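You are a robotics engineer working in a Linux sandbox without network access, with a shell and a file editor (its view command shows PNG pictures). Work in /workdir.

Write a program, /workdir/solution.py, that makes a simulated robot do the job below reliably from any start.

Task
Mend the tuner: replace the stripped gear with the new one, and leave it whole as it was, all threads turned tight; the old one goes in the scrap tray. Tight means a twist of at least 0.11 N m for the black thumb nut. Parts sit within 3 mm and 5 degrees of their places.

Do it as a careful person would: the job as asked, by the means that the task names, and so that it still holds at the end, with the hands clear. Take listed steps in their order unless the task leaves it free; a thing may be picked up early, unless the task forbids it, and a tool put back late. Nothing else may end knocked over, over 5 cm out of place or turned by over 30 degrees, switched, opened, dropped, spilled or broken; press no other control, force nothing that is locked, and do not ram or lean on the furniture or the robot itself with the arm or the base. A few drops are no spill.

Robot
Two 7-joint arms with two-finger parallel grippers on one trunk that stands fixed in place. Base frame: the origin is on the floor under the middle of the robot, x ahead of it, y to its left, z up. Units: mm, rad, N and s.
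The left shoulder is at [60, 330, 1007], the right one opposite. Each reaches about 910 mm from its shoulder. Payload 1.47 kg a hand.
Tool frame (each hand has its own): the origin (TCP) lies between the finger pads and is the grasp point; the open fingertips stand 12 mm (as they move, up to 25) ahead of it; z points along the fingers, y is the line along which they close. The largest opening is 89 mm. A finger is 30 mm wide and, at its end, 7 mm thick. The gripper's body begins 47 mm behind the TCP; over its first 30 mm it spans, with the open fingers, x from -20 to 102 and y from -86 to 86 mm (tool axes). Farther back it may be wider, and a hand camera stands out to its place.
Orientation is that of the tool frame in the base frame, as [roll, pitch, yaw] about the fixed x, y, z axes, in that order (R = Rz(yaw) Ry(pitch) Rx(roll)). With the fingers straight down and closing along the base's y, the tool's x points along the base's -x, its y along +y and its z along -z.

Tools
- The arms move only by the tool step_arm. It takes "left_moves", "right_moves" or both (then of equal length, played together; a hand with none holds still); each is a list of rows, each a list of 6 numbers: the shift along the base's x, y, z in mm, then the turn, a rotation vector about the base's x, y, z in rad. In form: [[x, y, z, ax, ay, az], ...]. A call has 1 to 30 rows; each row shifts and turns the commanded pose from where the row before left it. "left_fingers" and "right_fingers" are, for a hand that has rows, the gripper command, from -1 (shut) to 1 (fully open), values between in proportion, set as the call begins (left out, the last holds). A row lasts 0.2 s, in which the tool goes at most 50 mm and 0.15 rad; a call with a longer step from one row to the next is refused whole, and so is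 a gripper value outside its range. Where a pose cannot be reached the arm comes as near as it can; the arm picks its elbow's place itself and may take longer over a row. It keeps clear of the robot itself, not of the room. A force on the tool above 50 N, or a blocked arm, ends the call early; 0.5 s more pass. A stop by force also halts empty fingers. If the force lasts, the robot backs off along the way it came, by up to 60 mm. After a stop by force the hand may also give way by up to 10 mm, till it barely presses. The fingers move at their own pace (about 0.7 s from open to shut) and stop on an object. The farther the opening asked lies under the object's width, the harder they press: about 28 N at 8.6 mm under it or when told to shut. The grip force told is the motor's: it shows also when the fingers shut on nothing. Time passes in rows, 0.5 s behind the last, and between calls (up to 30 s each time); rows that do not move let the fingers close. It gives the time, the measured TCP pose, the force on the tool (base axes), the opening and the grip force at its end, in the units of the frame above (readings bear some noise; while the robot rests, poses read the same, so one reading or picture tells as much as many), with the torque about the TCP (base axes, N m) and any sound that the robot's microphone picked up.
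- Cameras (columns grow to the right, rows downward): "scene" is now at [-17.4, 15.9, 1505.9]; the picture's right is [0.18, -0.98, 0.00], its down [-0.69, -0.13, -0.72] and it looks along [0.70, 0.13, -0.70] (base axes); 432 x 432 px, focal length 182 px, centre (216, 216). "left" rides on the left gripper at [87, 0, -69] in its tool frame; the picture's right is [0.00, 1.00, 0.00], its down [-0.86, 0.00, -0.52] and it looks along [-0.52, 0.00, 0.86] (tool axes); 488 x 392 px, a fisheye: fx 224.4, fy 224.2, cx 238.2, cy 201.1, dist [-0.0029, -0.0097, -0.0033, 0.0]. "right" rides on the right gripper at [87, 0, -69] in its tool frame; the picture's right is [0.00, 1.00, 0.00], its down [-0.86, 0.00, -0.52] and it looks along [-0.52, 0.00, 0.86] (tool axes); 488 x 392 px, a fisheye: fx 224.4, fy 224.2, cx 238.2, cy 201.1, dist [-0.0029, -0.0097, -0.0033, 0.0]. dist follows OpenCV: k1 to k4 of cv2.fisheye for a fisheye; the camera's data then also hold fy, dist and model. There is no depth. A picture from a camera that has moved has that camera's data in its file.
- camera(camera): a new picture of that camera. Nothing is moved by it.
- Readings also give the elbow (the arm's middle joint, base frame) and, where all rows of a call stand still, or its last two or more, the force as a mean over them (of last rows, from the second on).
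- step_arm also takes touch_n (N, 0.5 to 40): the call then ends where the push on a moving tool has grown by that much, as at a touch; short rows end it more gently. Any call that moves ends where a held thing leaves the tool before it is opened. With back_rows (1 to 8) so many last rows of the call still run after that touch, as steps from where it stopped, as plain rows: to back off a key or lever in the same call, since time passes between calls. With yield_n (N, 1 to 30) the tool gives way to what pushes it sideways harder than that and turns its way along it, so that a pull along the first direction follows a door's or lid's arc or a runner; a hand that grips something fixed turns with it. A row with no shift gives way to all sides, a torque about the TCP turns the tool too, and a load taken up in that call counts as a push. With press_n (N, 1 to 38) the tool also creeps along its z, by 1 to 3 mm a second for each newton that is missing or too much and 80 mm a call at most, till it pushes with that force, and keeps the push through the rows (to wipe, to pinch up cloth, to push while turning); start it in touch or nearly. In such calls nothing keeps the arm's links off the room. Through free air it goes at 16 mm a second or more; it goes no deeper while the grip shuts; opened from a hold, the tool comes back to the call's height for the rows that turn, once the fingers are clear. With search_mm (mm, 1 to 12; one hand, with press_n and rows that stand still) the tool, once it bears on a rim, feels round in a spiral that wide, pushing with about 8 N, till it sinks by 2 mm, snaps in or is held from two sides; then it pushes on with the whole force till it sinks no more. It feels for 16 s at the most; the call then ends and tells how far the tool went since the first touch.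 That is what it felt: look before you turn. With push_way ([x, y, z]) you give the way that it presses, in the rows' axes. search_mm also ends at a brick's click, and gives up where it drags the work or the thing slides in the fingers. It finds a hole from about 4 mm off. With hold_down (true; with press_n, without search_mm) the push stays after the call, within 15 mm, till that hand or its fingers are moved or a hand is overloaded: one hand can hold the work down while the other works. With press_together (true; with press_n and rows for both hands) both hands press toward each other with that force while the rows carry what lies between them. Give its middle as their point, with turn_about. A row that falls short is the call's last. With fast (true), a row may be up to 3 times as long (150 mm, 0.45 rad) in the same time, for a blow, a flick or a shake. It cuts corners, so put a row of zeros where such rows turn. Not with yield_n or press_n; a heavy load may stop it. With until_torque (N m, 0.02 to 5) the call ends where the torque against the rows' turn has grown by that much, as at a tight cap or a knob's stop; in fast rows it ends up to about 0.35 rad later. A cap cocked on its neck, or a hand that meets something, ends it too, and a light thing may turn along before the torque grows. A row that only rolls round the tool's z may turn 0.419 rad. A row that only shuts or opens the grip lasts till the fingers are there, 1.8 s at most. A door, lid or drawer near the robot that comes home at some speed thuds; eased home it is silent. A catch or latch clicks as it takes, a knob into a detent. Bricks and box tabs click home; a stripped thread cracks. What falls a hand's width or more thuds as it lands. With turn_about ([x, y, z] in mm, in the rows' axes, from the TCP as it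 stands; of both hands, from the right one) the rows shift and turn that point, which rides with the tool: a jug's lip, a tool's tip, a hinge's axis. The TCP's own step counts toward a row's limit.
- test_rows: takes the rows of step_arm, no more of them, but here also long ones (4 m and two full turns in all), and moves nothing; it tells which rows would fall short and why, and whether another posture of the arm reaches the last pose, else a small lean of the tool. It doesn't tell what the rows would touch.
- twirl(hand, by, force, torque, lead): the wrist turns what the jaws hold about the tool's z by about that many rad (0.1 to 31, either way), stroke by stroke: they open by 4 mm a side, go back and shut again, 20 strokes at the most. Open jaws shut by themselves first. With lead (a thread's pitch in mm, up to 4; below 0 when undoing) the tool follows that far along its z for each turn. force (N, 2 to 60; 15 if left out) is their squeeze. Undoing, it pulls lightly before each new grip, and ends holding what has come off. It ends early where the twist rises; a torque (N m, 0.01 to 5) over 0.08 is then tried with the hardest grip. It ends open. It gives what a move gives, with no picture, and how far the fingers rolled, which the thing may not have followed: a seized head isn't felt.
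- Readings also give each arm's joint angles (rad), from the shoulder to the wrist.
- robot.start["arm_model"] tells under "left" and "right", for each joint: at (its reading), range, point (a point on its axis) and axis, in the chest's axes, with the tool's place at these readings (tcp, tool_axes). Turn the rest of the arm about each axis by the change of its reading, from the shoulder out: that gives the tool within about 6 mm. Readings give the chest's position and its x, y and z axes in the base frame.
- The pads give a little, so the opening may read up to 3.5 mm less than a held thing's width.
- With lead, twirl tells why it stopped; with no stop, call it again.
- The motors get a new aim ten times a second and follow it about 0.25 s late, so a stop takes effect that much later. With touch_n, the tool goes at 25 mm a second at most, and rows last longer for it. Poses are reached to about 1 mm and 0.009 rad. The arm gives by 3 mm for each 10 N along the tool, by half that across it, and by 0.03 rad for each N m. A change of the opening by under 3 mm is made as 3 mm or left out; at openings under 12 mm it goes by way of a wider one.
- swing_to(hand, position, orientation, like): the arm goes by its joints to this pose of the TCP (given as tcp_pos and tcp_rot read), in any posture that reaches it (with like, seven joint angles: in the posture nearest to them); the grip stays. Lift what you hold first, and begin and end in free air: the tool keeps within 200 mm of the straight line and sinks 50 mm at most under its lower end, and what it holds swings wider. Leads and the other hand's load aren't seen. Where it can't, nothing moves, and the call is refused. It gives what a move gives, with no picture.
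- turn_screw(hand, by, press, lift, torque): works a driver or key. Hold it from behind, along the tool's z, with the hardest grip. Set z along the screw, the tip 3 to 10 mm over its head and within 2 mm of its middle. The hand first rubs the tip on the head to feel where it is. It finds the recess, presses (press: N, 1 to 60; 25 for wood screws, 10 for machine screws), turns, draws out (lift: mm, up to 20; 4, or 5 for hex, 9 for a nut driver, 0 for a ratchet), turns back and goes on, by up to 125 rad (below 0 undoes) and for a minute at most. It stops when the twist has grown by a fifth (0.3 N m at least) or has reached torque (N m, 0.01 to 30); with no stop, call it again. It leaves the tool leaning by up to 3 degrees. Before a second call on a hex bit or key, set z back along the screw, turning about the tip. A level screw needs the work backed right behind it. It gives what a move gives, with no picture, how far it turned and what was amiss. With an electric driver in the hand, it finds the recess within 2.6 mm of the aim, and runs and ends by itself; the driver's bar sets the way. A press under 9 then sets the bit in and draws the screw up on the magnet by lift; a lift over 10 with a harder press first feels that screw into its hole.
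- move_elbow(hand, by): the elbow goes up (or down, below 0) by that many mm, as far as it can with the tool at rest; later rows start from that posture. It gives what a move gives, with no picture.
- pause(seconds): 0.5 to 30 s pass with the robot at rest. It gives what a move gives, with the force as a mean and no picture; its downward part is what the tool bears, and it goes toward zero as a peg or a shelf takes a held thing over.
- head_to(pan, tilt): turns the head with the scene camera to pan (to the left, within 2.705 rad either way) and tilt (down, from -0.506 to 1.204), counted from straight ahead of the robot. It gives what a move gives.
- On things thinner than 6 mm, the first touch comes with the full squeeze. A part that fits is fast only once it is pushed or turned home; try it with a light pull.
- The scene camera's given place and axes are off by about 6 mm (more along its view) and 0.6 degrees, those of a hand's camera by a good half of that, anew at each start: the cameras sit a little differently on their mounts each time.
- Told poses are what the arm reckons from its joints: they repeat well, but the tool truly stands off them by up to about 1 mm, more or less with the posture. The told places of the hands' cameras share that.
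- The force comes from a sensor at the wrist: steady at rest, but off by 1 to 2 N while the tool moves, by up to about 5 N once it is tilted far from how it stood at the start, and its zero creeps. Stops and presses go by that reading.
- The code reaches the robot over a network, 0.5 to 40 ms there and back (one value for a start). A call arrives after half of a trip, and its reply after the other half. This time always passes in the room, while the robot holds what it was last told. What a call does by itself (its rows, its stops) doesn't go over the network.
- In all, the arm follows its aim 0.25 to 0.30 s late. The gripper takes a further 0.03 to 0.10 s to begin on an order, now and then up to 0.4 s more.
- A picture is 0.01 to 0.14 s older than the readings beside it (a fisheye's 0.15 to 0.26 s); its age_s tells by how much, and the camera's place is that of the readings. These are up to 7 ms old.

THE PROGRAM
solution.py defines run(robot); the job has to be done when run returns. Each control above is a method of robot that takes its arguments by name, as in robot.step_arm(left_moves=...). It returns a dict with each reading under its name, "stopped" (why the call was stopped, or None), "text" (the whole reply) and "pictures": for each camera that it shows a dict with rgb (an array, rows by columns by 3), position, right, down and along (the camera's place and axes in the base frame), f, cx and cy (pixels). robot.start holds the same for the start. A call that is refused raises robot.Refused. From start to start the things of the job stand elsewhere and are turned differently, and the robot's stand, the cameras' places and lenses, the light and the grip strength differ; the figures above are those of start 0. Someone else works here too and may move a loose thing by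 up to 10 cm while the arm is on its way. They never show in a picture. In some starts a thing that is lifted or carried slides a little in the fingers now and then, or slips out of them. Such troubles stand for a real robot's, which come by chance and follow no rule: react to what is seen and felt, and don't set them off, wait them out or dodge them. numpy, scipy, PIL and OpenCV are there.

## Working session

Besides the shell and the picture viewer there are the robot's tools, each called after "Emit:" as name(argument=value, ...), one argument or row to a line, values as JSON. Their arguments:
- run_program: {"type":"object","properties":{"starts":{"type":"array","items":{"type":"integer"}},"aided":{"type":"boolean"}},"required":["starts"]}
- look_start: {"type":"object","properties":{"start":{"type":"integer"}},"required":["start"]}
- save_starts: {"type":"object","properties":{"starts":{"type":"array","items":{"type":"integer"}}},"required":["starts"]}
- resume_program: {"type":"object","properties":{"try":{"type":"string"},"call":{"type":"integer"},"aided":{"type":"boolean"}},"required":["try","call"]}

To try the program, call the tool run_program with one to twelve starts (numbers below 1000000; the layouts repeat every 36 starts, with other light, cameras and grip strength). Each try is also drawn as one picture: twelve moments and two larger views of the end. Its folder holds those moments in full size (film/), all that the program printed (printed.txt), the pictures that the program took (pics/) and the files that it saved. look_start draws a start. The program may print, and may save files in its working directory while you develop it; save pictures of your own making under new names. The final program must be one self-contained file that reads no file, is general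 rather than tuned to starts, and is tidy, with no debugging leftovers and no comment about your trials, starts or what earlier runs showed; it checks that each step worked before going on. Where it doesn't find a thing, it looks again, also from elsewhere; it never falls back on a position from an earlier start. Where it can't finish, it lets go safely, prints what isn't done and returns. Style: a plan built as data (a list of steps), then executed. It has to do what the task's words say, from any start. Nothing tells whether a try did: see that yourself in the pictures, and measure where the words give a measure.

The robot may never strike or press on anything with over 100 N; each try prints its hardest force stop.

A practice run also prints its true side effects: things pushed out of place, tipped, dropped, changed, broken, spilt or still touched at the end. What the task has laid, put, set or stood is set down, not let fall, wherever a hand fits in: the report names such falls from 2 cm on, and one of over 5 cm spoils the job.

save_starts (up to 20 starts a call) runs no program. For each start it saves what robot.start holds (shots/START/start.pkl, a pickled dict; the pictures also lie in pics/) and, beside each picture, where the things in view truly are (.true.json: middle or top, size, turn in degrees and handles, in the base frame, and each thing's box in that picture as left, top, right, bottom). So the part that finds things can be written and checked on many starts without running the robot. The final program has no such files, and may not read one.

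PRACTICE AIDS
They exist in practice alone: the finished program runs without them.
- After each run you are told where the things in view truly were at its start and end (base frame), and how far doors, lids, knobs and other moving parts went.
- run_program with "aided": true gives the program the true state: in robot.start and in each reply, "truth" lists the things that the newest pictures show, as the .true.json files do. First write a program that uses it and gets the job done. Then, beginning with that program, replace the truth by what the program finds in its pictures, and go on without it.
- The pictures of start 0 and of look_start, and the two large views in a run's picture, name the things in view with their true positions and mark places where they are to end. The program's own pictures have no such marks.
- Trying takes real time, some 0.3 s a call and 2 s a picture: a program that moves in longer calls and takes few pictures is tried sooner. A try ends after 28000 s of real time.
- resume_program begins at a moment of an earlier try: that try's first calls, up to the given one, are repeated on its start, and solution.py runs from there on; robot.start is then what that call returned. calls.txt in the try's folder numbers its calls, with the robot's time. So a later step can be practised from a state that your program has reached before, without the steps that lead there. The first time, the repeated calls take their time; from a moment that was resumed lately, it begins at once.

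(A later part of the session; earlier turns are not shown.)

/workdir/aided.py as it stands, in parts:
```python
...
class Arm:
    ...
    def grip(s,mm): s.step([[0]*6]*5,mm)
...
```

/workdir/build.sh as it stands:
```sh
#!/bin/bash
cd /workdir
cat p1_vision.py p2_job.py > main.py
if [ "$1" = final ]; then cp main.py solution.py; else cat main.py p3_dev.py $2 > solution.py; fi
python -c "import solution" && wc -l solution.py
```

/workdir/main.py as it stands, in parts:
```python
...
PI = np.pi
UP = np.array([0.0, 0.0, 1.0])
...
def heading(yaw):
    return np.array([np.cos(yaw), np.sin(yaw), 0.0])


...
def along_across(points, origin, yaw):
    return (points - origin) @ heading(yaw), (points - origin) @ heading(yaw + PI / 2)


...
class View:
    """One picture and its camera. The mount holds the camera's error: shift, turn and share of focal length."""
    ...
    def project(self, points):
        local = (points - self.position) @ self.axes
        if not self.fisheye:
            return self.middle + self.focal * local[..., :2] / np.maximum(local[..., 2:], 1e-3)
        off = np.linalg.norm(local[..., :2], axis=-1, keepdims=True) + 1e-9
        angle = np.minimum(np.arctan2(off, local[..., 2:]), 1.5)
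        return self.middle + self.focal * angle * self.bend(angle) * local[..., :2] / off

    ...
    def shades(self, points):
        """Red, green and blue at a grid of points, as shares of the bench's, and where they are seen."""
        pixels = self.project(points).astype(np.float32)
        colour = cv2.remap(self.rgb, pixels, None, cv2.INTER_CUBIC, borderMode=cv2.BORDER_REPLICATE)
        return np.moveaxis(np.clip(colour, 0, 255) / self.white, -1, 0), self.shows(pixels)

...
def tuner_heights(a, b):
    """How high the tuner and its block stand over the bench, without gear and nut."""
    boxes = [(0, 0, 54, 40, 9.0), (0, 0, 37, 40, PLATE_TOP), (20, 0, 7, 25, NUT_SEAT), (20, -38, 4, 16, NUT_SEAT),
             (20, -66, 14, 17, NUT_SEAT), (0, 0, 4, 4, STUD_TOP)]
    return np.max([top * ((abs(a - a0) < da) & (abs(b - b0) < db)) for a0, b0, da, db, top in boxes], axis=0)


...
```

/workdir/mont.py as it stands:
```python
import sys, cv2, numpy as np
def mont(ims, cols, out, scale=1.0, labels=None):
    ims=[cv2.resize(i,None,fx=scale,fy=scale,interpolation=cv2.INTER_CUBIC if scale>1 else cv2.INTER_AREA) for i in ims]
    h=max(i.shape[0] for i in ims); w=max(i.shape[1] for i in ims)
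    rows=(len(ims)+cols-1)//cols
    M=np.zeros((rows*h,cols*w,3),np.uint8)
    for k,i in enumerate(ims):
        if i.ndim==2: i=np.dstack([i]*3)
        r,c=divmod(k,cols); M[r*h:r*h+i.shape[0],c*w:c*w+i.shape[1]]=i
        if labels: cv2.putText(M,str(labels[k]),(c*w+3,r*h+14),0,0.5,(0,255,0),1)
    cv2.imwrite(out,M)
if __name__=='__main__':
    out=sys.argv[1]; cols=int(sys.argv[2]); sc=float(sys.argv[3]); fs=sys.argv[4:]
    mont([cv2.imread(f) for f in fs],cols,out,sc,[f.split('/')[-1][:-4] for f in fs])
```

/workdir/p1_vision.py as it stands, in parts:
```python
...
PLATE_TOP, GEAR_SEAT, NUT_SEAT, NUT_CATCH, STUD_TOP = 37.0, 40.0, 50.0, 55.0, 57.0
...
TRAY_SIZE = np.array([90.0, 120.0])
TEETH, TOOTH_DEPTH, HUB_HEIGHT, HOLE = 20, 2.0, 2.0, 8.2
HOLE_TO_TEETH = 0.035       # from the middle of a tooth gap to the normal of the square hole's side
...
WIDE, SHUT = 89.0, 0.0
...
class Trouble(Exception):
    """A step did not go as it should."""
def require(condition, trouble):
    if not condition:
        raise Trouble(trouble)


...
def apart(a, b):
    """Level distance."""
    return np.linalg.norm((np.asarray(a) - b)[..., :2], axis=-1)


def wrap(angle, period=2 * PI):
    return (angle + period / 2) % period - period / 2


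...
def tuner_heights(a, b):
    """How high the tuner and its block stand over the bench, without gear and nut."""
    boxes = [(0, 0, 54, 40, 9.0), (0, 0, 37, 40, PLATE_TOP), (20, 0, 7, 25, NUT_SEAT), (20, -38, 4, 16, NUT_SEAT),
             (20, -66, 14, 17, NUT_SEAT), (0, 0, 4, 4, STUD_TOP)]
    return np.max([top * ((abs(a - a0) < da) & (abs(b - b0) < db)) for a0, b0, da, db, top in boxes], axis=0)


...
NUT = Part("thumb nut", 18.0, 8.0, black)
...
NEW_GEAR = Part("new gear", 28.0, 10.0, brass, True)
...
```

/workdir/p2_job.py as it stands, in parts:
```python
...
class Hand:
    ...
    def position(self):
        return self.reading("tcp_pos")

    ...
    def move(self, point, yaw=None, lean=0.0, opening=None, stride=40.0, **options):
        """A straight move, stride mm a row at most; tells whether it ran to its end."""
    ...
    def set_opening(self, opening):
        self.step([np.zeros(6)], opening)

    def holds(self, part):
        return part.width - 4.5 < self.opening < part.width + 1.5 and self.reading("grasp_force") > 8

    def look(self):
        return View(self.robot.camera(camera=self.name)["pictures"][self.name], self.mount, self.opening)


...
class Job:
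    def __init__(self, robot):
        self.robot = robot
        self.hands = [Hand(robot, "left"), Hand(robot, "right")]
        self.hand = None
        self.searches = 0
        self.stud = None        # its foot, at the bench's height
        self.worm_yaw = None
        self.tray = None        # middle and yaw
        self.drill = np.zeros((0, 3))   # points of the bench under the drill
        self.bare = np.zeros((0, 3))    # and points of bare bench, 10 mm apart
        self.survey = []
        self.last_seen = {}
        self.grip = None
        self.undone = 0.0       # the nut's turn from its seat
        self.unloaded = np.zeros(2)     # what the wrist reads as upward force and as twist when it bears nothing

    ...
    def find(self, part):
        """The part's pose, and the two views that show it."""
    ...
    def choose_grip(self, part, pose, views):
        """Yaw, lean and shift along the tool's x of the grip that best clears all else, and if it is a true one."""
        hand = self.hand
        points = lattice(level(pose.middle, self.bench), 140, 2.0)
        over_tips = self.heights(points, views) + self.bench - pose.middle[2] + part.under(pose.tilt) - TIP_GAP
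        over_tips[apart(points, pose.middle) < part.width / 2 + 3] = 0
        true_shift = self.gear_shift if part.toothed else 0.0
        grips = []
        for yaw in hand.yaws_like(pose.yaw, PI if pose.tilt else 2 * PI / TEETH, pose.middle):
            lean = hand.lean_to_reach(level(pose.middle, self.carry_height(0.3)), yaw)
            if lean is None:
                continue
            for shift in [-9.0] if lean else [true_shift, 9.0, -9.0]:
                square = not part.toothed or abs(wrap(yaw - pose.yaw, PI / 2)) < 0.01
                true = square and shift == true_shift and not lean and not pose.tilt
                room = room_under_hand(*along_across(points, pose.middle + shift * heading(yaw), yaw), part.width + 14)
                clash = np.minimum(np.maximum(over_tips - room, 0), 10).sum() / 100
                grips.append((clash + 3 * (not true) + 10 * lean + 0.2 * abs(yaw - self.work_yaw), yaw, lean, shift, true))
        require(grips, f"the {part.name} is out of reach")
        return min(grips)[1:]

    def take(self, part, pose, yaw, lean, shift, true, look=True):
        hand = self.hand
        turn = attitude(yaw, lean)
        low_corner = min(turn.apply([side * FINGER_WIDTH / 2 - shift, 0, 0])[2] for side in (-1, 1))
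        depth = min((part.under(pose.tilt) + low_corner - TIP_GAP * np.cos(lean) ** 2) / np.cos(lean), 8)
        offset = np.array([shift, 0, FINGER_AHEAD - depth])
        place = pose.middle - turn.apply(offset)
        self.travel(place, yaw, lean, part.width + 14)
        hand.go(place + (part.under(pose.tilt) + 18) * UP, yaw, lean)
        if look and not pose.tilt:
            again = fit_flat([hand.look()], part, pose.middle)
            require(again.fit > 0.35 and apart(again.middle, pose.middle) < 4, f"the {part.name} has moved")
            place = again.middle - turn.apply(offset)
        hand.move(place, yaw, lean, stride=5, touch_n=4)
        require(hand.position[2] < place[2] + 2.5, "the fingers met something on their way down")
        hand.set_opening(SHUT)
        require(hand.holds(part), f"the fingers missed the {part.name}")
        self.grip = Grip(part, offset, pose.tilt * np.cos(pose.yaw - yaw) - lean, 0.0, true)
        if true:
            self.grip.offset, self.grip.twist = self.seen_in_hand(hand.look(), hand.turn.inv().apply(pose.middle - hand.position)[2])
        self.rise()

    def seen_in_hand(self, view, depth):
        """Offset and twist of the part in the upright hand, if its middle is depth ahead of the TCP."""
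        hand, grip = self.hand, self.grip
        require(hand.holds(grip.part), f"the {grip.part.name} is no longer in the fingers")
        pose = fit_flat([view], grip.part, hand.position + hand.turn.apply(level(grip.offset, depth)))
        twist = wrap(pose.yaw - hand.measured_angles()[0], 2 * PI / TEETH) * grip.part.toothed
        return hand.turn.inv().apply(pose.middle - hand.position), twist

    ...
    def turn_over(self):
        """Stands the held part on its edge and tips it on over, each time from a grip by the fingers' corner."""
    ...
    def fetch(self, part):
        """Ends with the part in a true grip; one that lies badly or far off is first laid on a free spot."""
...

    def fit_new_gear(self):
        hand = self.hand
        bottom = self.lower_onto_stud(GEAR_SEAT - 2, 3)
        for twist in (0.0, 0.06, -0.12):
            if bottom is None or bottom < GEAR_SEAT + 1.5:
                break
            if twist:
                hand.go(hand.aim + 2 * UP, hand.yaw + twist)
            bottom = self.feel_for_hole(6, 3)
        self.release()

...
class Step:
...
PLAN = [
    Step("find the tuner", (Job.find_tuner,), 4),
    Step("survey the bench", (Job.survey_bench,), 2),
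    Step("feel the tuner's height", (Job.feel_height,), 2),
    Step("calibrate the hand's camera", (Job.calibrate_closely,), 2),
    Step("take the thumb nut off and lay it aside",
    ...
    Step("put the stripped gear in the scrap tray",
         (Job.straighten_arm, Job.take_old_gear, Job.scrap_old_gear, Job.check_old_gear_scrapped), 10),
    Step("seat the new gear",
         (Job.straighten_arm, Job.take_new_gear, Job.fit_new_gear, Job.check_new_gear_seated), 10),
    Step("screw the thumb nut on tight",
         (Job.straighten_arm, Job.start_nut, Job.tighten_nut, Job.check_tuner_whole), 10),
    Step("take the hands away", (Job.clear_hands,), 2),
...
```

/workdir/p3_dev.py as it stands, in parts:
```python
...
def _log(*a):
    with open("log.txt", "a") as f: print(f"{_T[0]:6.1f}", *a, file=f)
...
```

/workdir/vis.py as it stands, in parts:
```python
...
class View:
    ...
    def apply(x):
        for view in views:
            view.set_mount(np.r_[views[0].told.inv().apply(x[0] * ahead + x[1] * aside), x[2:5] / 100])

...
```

```bash
cd /workdir && python dig.py runs/029_start14 "==== turn" | grep -v "fit_flat\|seen_in\|==== recover" | sed 's/changed by.*now//; s/the commanded pose is now the measured one//; s/, tray: .*//' | cut -c1-210
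```

```text
 0.0 #0 ==== turn new gear
 220.8 #2 v1 look_down_at tcp [603. 69.3 950.7] yaw 2.9 open 88.4 q [ 0.0 0.5 -0.2] {new: ([658, 15, 865], -142, 0), nut: ([601, -49, 864], -5, 0), old: ([689, 122, 869], 153, 0)
 222.1 find_part (v1, v2) new gear -> [657.89 15.89 862.68] yaw 37.9 fit 0.64]
 222.1 choose_grip new gear [657.89 15.89 862.68] yaw 37.9 fit 0.64] (v1, v2) -> (3.80, 0.00, -4.50, True)
 230.8 #10 v4 take tcp [660.8 16.5 885.9] yaw 3.8 open 27.6 q [ 0.3 0.3 -0.2] HELD [-3.1 -0.5 20.9 ] tilt 0 twist 0.1
 242.3 #15 STOP the force on the tool ([497.1, -44.1, 885.5], [0.1, 0.8, 0.6], [-0.09, 0.04, 0.0])
 249.3 #19 v5 look_down_at tcp [537.4 14.3 950.7] yaw 1.4 open 88.9 q [-0.0 0.7 -0.3] {new: ([494, -45, 865], -152, 0)}
 250.6 find_part (v5, v6) new gear -> [494.91 -44.96 865.6 ] yaw 27.9 fit 0.65]
 264.6 #27 STOP the held thing left the tool;  ([484.1, -48.6, 971.3], [1.4, 0.5, -0.5], [0.01, 0.04, 0.01])
 264.6 TROUBLE the part slipped out of the fingers @ turn_over/take/rise/go/_mv2/move/<genexpr>/step
 265.5 #28 ==== turn new gear
 271.2 #30 v8 look_down_at tcp [460.2 23.6 949.6] yaw 1.4 open 88.9 q [-0.1 0.8 -0.1] {new: ([495, -42, 865], -148, 0)}
 272.6 find_part (v8, v9) new gear -> [494.99 -42.2 865.6 ] yaw 32.1 fit 0.65]
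 272.6 choose_grip new gear [494.99 -42.2 865.6 ] yaw 32.1 fit 0.65] (v8, v9) -> (3.70, 0.00, -4.50, True)
 282.9 #38 v11 take tcp [499.6 -39.7 886.3] yaw 3.7 open 27.6 q [ 0.3 0.4 -0.2] HELD [-5.6 0.3 21.2] tilt 0 twist 0.0 {new: ([495, -43, 865], -148, 0)}
 292.9 #43 STOP the force on the tool ([496.5, -44.7, 886.4], [0.2, 0.9, 0.7], [-0.09, 0.05, 0.0])
 299.9 #47 v12 look_down_at tcp [537.9 14.3 950.5] yaw 1.4 open 88.9 q [-0.0 0.7 -0.3] {new: ([491, -47, 865], -159, 0)}
 301.4 find_part (v12, v13) new gear -> [491.65 -46.73 865.6 ] yaw 20.2 fit 0.66]
 325.4 #59 STOP the force on the tool ([509.2, -40.8, 888.1], [-0.2, 0.8, 0.5], [-0.12, -0.03, 0.05])
 332.9 #63 v15 look_down_at tcp [537.9 13.9 949.6] yaw 1.4 open 88.9 q [-2.1 2.6 0.2] {new: ([492, -44, 874], 110, 90)}
 334.5 find_part (v15, v16) new gear -> [490.97 -44.54 872.81] yaw 199.6 tilt -1.57 fit 0.55]
 350.2 #71 STOP the held thing left the tool;  ([492.1, -45.9, 959.9], [0.9, 0.7, -0.4], [-0.09, 0.1, -0.04])
 350.2 TROUBLE the part slipped out of the fingers @ turn_over/set_down/travel/go/_mv2/move/<genexpr>/step
 359.4 #75 ==== turn new gear
 362.3 #77 v17 look_down_at tcp [456.9 21.9 951. ] yaw 1.4 open 88.9 q [ 0.3 0.3 -0.0] {new: ([432, -64, 865], -168, 0)}
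 367.5 find_part (v19, v20) new gear -> [432.99 -64.12 865.6 ] yaw 10.9 fit 0.67]
 367.5 choose_grip new gear [432.99 -64.12 865.6 ] yaw 10.9 fit 0.67] (v19, v20) -> (3.33, 0.00, -4.50, True)
 378.6 #89 v22 take tcp [437.5 -63.1 886.7] yaw 3.3 open 27.6 q [ 0.5 0.2 -0.1] HELD [-5.6 -0.1 21.6] tilt 0 twist 1.2
 388.7 #94 STOP the force on the tool ([496.1, -45.5, 886.9], [0.2, 1.2, 0.6], [-0.17, 0.02, -0.01])
 395.7 #98 v23 look_down_at tcp [537.5 14.1 950.8] yaw 1.4 open 88.9 q [ 0.2 0.4 -0.1] {new: ([491, -47, 865], -159, 0)}
 397.1 find_part (v23, v24) new gear -> [491.37 -47.38 865.6 ] yaw 21.0 fit 0.66]
 420.6 #110 STOP the force on the tool ([509.4, -41.0, 889.3], [0.0, 1.0, 0.6], [-0.13, -0.02, 0.04])
 428.1 #114 v26 look_down_at tcp [537.6 14.4 949.8] yaw 1.4 open 88.4 q [-0.3 1.4 -0.8] {new: ([495, -50, 874], -69, 90)}
 429.5 find_part (v26, v27) new gear -> [493.47 -50.45 873.66] yaw 200.5 tilt 1.57 fit 0.48]
 445.5 #122 STOP the held thing left the tool;  ([500.6, -43.6, 950.9], [0.7, 1.0, 0.0], [-0.14, 0.11, -0.01])
 445.5 TROUBLE the part slipped out of the fingers @ turn_over/set_down/travel/go/_mv2/move/<genexpr>/step
 446.5 #123 ==== turn thumb nut
 448.2 #125 v28 look_down_at tcp [531.2 -80.1 950.4] yaw 3.0 open 88.9 q [ 0.0 1.1 -0.7] {new: ([510, -39, 865], 10, 180)}
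 449.8 find_part (v28, v29) thumb nut -> [600.98 -49.21 864.6 ] yaw 0.2 fit 0.83]
 449.8 find_part (v29, v28) thumb nut -> [575.87 -22.28 872.6 ] yaw -0.1 fit 0.17]
 449.8 choose_grip thumb nut [600.98 -49.21 864.6 ] yaw 0.2 fit 0.83] (v28, v29) -> (4.09, 0.00, 0.00, True)
 455.1 #130 v30 take tcp [600.9 -49.8 907.8] yaw 4.0 open 31.7 q [ 0.1 0.9 -0.7] {nut: ([659, -71, 864], 1, 0)}
 455.1 TROUBLE the thumb nut has moved @ <lambda>/fetch/pick_up/take
 457.7 #132 ==== turn thumb nut
 461.7 find_part (v32, v31) thumb nut -> [589.73 -5.81 872.66] yaw 134.9 tilt 1.04 fit 0.35]
 466.4 find_part (v33, v34) thumb nut -> [659.5 -71.09 864.6 ] yaw 0.9 fit 0.91]
 466.4 find_part (v34, v33) thumb nut -> [699.33 -54.42 867.74] yaw 57.3 tilt 1.09 fit 0.48]
 466.4 choose_grip thumb nut [659.5 -71.09 864.6 ] yaw 0.9 fit 0.91] (v33, v34) -> (3.16, 0.20, -9.00, False)
 484.7 #150 STOP the force on the tool ([541.8, 103.3, 888.7], [0.6, 1.0, 0.3], [-0.14, 0.05, -0.01])
 490.5 #154 v36 look_down_at tcp [547.2 28.5 950.7] yaw 4.3 open 88.4 q [-0.2 1.0 -0.5] {nut: ([532, 103, 864], 1, 0)}
 491.9 find_part (v36, v37) thumb nut -> [532.35 103.05 864.6 ] yaw 1.2 fit 0.86]
 491.9 choose_grip thumb nut [532.35 103.05 864.6 ] yaw 1.2 fit 0.86] (v36, v37) -> (3.79, 0.00, 0.00, True)
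 499.1 #162 v39 take tcp [533.1 103.3 886.8] yaw 3.7 open 17.9 q [-0.5 1.2 -0.6] HELD [-1.6 0.3 22.8 ] tilt 0 twist -36.2 {nut: ([532, 102, 864], 1, 0)}
 508.8 #167 STOP the force on the tool ([452.2, 19.8, 886.5], [0.9, 1.4, 0.5], [-0.19, 0.11, -0.01])
 513.8 #171 v40 look_down_at tcp [405.4 -41.4 950.6] yaw 4.6 open 88.9 q [-0.2 1.2 -0.3] {nut: ([451, 19, 864], 7, 0)}
 515.3 find_part (v40, v41) thumb nut -> [452.06 18.49 864.6 ] yaw -0.9 fit 0.90]
 535.0 #183 STOP the force on the tool ([465.7, 32.4, 889.1], [-0.1, 0.9, 0.8], [-0.11, -0.02, 0.04])
 540.6 #187 v43 look_down_at tcp [484.6 -50. 950.3] yaw 4.6 open 88.9 q [ 0.1 0.7 -0.3] {nut: ([453, 19, 869], -47, 90)}
 541.9 find_part (v43, v44) thumb nut -> [454.28 18.37 868.61] yaw 43.3 tilt -1.54 fit 0.83]
 549.8 #192 STOP the force on the tool ([448.4, 11.9, 887.6], [1.4, 1.0, 0.6], [-0.06, 0.11, 0.04])
 561.2 #198 STOP the force on the tool ([459.2, 25.2, 887.2], [0.5, 0.4, 0.6], [-0.07, 0.07, 0.0])
 564.1 #200 ==== turn new gear
 568.8 #202 v45 look_down_at tcp [457.2 21.3 950.4] yaw 1.4 open 88.9 q [-0.4 1.1 -0.3 ] {nut: ([457, 22, 864], -107, 180)}
 570.4 find_part (v45, v46) new gear -> [510.51 -38.63 865.6 ] yaw 15.4 fit 0.64]
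 570.4 choose_grip new gear [510.51 -38.63 865.6 ] yaw 15.4 fit 0.64] (v45, v46) -> (3.41, 0.00, -4.50, True)
 579.3 #208 STOP the force on the tool ([515.4, -38.4, 891.8], [0.0, 0.5, 0.4], [-0.07, 0.04, -0.01])
 579.3 TROUBLE the fingers met something on their way down @ <lambda>/fetch/pick_up/take
 581.9 #210 ==== turn new gear
 585.0 find_part (v48, v49) new gear -> [510.61 -38.94 865.6 ] yaw 13.7 fit 0.63]
 585.0 choose_grip new gear [510.61 -38.94 865.6 ] yaw 13.7 fit 0.63] (v48, v49) -> (3.38, 0.00, -4.50, True)
 591.5 #218 STOP the force on the tool ([515.5, -38.2, 892.2], [0.3, 0.9, 0.8], [-0.07, 0.09, 0.01])
 591.5 TROUBLE the fingers met something on their way down @ <lambda>/fetch/pick_up/take
 594.2 #220 ==== turn new gear
 597.3 find_part (v51, v52) new gear -> [510.61 -38.84 865.6 ] yaw 13.2 fit 0.64]
 597.3 choose_grip new gear [510.61 -38.84 865.6 ] yaw 13.2 fit 0.64] (v51, v52) -> (3.37, 0.00, -4.50, True)
 603.8 #228 STOP the force on the tool ([515.6, -38.2, 892.1], [-0.2, 1.2, 1.0], [-0.1, 0.03, 0.01])
 603.8 TROUBLE the fingers met something on their way down @ <lambda>/fetch/pick_up/take
 606.5 #230 ==== turn thumb nut
 610.7 find_part (v54, v55) thumb nut -> [457.51 21.97 864.6 ] yaw 0.6 fit 0.88]
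 610.7 choose_grip thumb nut [457.51 21.97 864.6 ] yaw 0.6 fit 0.88] (v54, v55) -> (4.09, 0.00, 0.00, True)
 617.2 #240 v57 take tcp [457.8 21.9 886.1] yaw 4.0 open 17.7 q [ 0.2 0.4 -0.1] HELD [-1.1 -0.1 22.1 ] tilt 180 twist 18.3 {nut: ([457, 21, 864], -107, 180)}
 626.8 #245 STOP the force on the tool ([451.8, 19.9, 886.2], [0.6, 1.1, 0.1], [-0.14, 0.1, -0.01])
 633.3 find_part (v58, v59) thumb nut -> [452.03 19.2 864.6 ] yaw -0.5 fit 0.90]
 652.9 #261 STOP the force on the tool ([465.6, 31.5, 889.3], [-0.2, 1.1, 0.8], [-0.13, -0.03, 0.03])
 658.5 #265 v61 look_down_at tcp [484.5 -50.2 950. ] yaw 4.6 open 88.9 q [ 0.5 0.2 -0.1 ] {nut: ([454, 18, 869], -46, 90)}
 659.8 find_part (v61, v62) thumb nut -> [454.5 17.9 868.12] yaw 44.6 tilt -1.54 fit 0.84]
 679.9 #276 STOP the force on the tool ([459.3, 25.0, 886.8], [-0.1, 1.0, 0.3], [-0.15, -0.01, 0.0])
 682.7 #278 ==== see
 684.9 #280 v63 look_down_at tcp [485.2 -50.3 950.5] yaw 4.6 open 88.9 q [ 0.5 0.1 -0.0] {nut: ([456, 23, 864], 10, 0)}
 686.2 find_part (v63, v64) thumb nut -> [457.08 22.4 864.6 ] yaw 2.7 fit 0.87]
 689.7 find_part (v65, v66) new gear -> [511.07 -39.04 865.6 ] yaw 14.2 fit 0.65]
```

```bash
cd /workdir && python - <<'E'
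import pickle,numpy as np,cv2
from main import *
from mont import mont
ims=[]
def lay(v,c,half,res,yaw):
    g=np.arange(-half,half,res); P=c+g[None,:,None]*heading(yaw)-g[:,None,None]*heading(yaw+PI/2)
    px=v.project(P).astype(np.float32); im=cv2.remap(v.rgb,px,None,cv2.INTER_CUBIC).clip(0,255).astype(np.uint8)[:,:,::-1].copy(); return im,P
for f,z in (('runs/029_start14/v048.pkl',8),('runs/029_start14/v028.pkl',8),('runs/025_start14/v013.pkl',37)):
    d=pickle.load(open(f,'rb')); v=View(d['pic'],d['mount'],d['opening'])
    im,P=lay(v,d['stud']+z*UP,100,0.42,d['yaw']); H=tuner_heights(*along_across(P,d['stud'],d['yaw']))
    e=(cv2.morphologyEx(H.astype(np.uint8),cv2.MORPH_GRADIENT,np.ones((2,2),np.uint8))>0); im[e]=(0,255,0); ims.append(im)
for n in (47,48,49,52,50,65):
    d=pickle.load(open(f'runs/029_start14/v{n:03d}.pkl','rb')); v=View(d['pic'],d['mount'],d['opening'])
    ims.append(cv2.resize(lay(v,np.array([510.6,-38.8,870]),22,0.2,0)[0],(476,476)))
mont(ims,3,'v/a.png',0.9)
E
```

```text
(no output)
```

View /workdir/v/a.png

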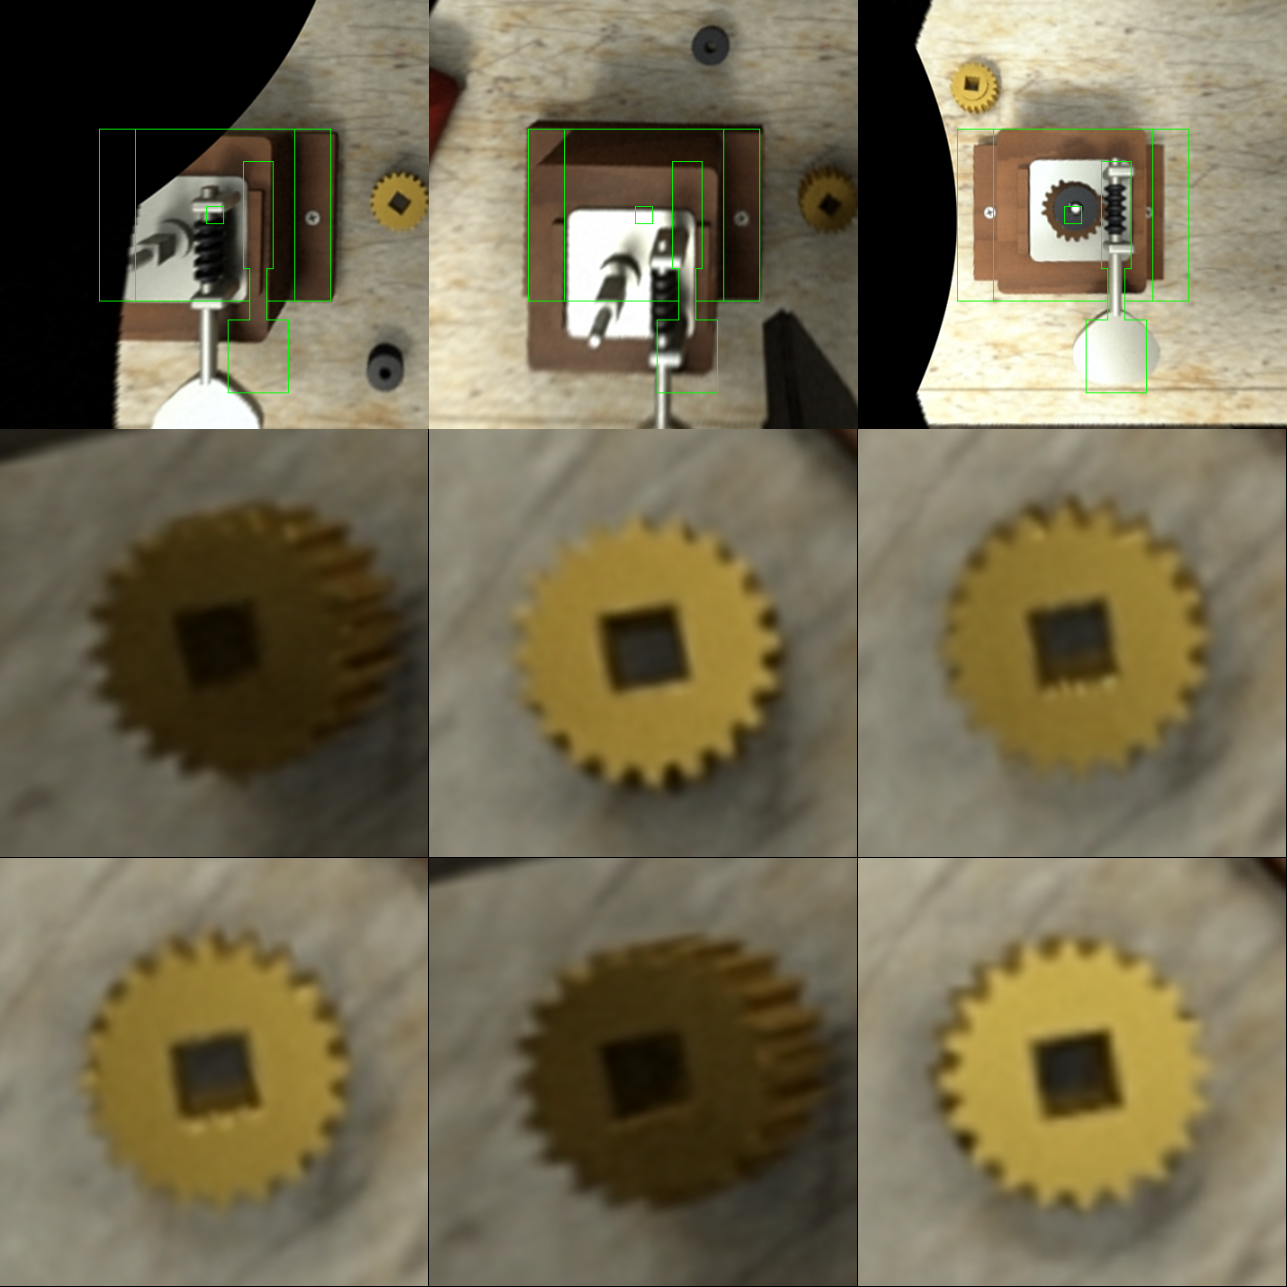

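```bash
cd /workdir && cat > t_hub.py <<'E'
import sys,glob,re,pickle,numpy as np,os
from main import *
def V(f):
    d=pickle.load(open(f,'rb')); return View(d['pic'],d['mount'],d['opening']),d
if not os.path.exists('hub.pk') or len(sys.argv)>1:
    D=pickle.load(open('hub.pk','rb')) if os.path.exists('hub.pk') else []
    for r in sys.argv[1:]:
        for l in open(r+'/log.txt'):
            m=re.search(r'fit_flat \((v[\d, v]+)\) new gear \[.*?\] -> Pose\[\[(.*?)\] yaw (\S+) tilt \S+ fit (\S+)\]',l)
            if not m or float(m.group(4))<0.45: continue
            for n in re.findall(r'\d+',m.group(1)):
                f=f'{r}/v{int(n):03d}.pkl'; v,d=V(f); t=d['known']['new']
                if t['tilt'] not in (0,1,180,179): continue
                D.append((f,d['who'].split('/')[0]+('H' if d['opening']<30 else ''),t['tilt']>90,np.array(m.group(2).split(),float)))
    pickle.dump(D,open('hub.pk','wb'))
D=pickle.load(open('hub.pk','rb'))
def hub(view,middle):
    toward=np.arctan2(*(view.position-middle)[1::-1])
    turn,radius=np.meshgrid(toward+np.linspace(-1.3,1.3,53),np.arange(6,12,0.2),indexing='ij')
    pts=middle+np.stack([radius*np.cos(turn),radius*np.sin(turn),0*turn+5],-1)
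    rgb,_=view.shades(pts); light=np.log(rgb.sum(0)+0.05)
    s=ndimage.gaussian_filter1d(light,3,axis=0)
    b=ndimage.gaussian_filter1d(s,1,axis=1)-ndimage.gaussian_filter1d(s,4,axis=1)
    return np.sqrt((b[:,12:21]**2).mean())*100, np.sqrt((b[:,4:9]**2).mean())*100
from collections import defaultdict
o=defaultdict(list)
for f,w,fl,mid in D:
    v,d=V(f); a,b=hub(v,mid); o[(w,fl)].append(round(float(a),1))
for k in sorted(o): print(k,sorted(o[k]))
E
python t_hub.py runs/02[1259]_*
```

```text
('check_new_gear_seated', False) [2.8, 3.8, 5.3, 5.7, 5.9, 6.6, 7.9]
('look_down_at', False) [0.5, 0.6, 0.8, 0.9, 0.9, 1.0, 1.1, 1.1, 1.3, 1.5, 1.6, 1.6, 1.6, 1.7, 1.7, 1.7, 2.0, 2.0, 2.2, 2.2, 2.2, 2.3, 2.5, 2.5, 2.6, 2.6, 2.6, 2.6, 2.6, 2.7, 2.7, 2.7, 2.7, 2.8, 2.8, 2.9, 3.1, 3.1, 3.2, 3.3, 3.3, 3.3, 3.4, 3.4, 3.4, 3.4, 3.5, 3.7, 3.8, 3.9, 4.0, 4.0, 4.1, 4.1, 4.2, 4.3, 4.5, 4.7, 4.8, 4.8, 4.9, 4.9, 5.0, 5.0, 5.2, 5.3, 5.4, 5.7, 6.2, 6.4, 6.5, 6.6, 6.9, 7.9]
('look_down_at', True) [0.2, 0.3, 0.3, 0.3, 0.3, 0.3, 0.4, 0.4]
('lower_onto_studH', False) [4.2, 6.7, 8.2, 8.7, 10.3, 11.5, 12.7, 12.7, 13.0, 13.0, 13.9, 17.4]
('measure_tuner', False) [1.2]
('measure_tunerH', False) [6.9, 7.1, 8.0, 11.3, 12.1]
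('take', False) [1.5, 1.9, 2.6, 2.9, 3.3, 3.3, 3.5, 3.5, 3.6, 3.6, 3.7, 3.7, 3.9, 4.2, 4.3, 4.5, 4.6, 4.8, 4.8, 5.0, 5.2, 5.3, 5.6, 5.6, 5.9, 6.0, 6.8, 7.5, 7.5, 7.6, 8.8, 12.9, 14.1, 14.1, 18.0]
('take', True) [0.7, 1.0, 1.0]
('takeH', False) [5.8, 6.0, 6.7, 7.0, 8.9, 9.1, 9.5, 10.0, 10.2, 10.2, 10.2, 10.6, 10.7, 11.2, 11.6, 11.8, 11.8, 12.2, 12.4, 13.3, 13.4, 15.4]
```

```bash
cd /workdir && python - <<'E'
v=open('p1_vision.py').read(); j=open('p2_job.py').read()
def rep(s,a,b):
    assert s.count(a)==1,(s.count(a),a); return s.replace(a,b)
v=rep(v,"boxes = [(0, 0, 54, 40, 9.0), (0, 0, 37, 40, PLATE_TOP), (20, 0, 7, 25, NUT_SEAT), (20, -38, 4, 16, NUT_SEAT),\n             (20, -66, 14, 17, NUT_SEAT), (0, 0, 4, 4, STUD_TOP)]",
 "boxes = [(0, 0, 57, 42, 9.0), (0, 0, 38, 41, PLATE_TOP), (20, 0, 7, 26, NUT_SEAT), (20, -38, 4, 16, NUT_SEAT),\n             (20, -63, 20, 18, NUT_SEAT), (0, 0, 4, 4, STUD_TOP)]")
v+='''

def hub_contrast(view, middle):
    """How plainly the top of a level gear shows the rim of its hub, on the side toward the camera."""
    toward = np.arctan2(*(view.position - middle)[1::-1])
    radii = np.arange(6, 12, 0.2)
    turn, radius = np.meshgrid(toward + np.linspace(-1.3, 1.3, 53), radii, indexing="ij")
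    rgb, _ = view.shades(middle + np.stack(np.broadcast_arrays(radius * np.cos(turn), radius * np.sin(turn), NEW_GEAR.height / 2), -1))
    light = np.log(rgb.sum(0) + 0.05)
    rings = ndimage.gaussian_filter(light, (3, 1)) - ndimage.gaussian_filter(light, (3, 4))
    return np.sqrt(np.mean(rings[:, abs(radii - HUB_RADIUS) < 0.9] ** 2))
'''
v=rep(v,"TEETH, TOOTH_DEPTH, HUB_HEIGHT, HOLE = 20, 2.0, 2.0, 8.2","TEETH, TOOTH_DEPTH, HOLE = 20, 2.0, 8.2\nHUB_HEIGHT, HUB_RADIUS = 2.0, 9.2")
open('p1_vision.py','w').write(v)
j=rep(j,'''    def fit_new_gear(self):''','''    def check_hub_is_up(self):
        hand = self.hand
        view = hand.look()
        offset, _ = self.seen_in_hand(view, self.grip.offset[2])
        if hub_contrast(view, hand.position + hand.turn.apply(offset)) < 0.03:
            self.turn_over()
            raise Trouble("the new gear lay upside down, so it was turned over")

    def fit_new_gear(self):''')
j=rep(j,"Job.take_new_gear, Job.fit_new_gear, Job.check_new_gear_seated), 10)","Job.take_new_gear, Job.check_hub_is_up, Job.fit_new_gear, Job.check_new_gear_seated), 20)")
j=rep(j,"Job.tighten_nut, Job.check_tuner_whole), 10)","Job.tighten_nut, Job.check_tuner_whole), 20)")
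j=rep(j,"Job.check_old_gear_scrapped), 10)","Job.check_old_gear_scrapped), 12)")
j=rep(j,"        self.grip = None\n        self.undone","        self.grip = None\n        self.failed_grips = []  # place and yaw\n        self.undone")
j=rep(j,'''                clash = np.minimum(np.maximum(over_tips - room, 0), 10).sum() / 100
                grips.append((clash + 3 * (not true) + 10 * lean + 0.2 * abs(yaw - self.work_yaw), yaw, lean, shift, true))
''','''                clash = np.sqrt(np.clip(over_tips - room, 0, 10).sum() / 20)
                failures = sum(apart(place, pose.middle) < 5 and abs(wrap(yaw - other, PI)) < 0.4 for place, other in self.failed_grips)
                cost = clash + 3 * (not true) + 4 * failures + 10 * lean + 0.2 * abs(yaw - self.work_yaw)
                grips.append((cost, yaw, lean, shift, true))
''')
j=rep(j,'''        hand.move(place, yaw, lean, stride=5, touch_n=4)
        require(hand.position[2] < place[2] + 2.5, "the fingers met something on their way down")
        hand.set_opening(SHUT)
        require(hand.holds(part), f"the fingers missed the {part.name}")
''','''        hand.move(place, yaw, lean, stride=5, touch_n=4)
        down = hand.position[2] < place[2] + 2.5
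        if down:
            hand.set_opening(SHUT)
        if not hand.holds(part):
            self.failed_grips.append((pose.middle, yaw))
            raise Trouble(f"the fingers missed the {part.name}" if down else "the fingers met something on their way down")
''')
open('p2_job.py','w').write(j)
E
cat >> p3_dev.py <<'E'
_hc = hub_contrast
def hub_contrast(v, m):
    r = _hc(v, m); _log(f"HUB {r:.3f} true tilt", _TR.get("new", {}).get("tilt")); return r
E
cat > x2.py <<'E'

def _flip(part, key):
    def f(j):
        j.find(part)
        if _TR[key]["tilt"] > 170: return
        j.fetch(part); j.turn_over(); j.find(part)
        require(_TR[key]["tilt"] > 170, "SABOTAGE not flipped yet")
    return f
PLAN[6:6] = [Step("SABOTAGE gear", (Job.straighten_arm, _flip(NEW_GEAR, "new")), 8), Step("SABOTAGE nut", (Job.straighten_arm, _flip(NUT, "nut")), 8)]
E
./build.sh dev x2.py
```

```text
1538 solution.py
```

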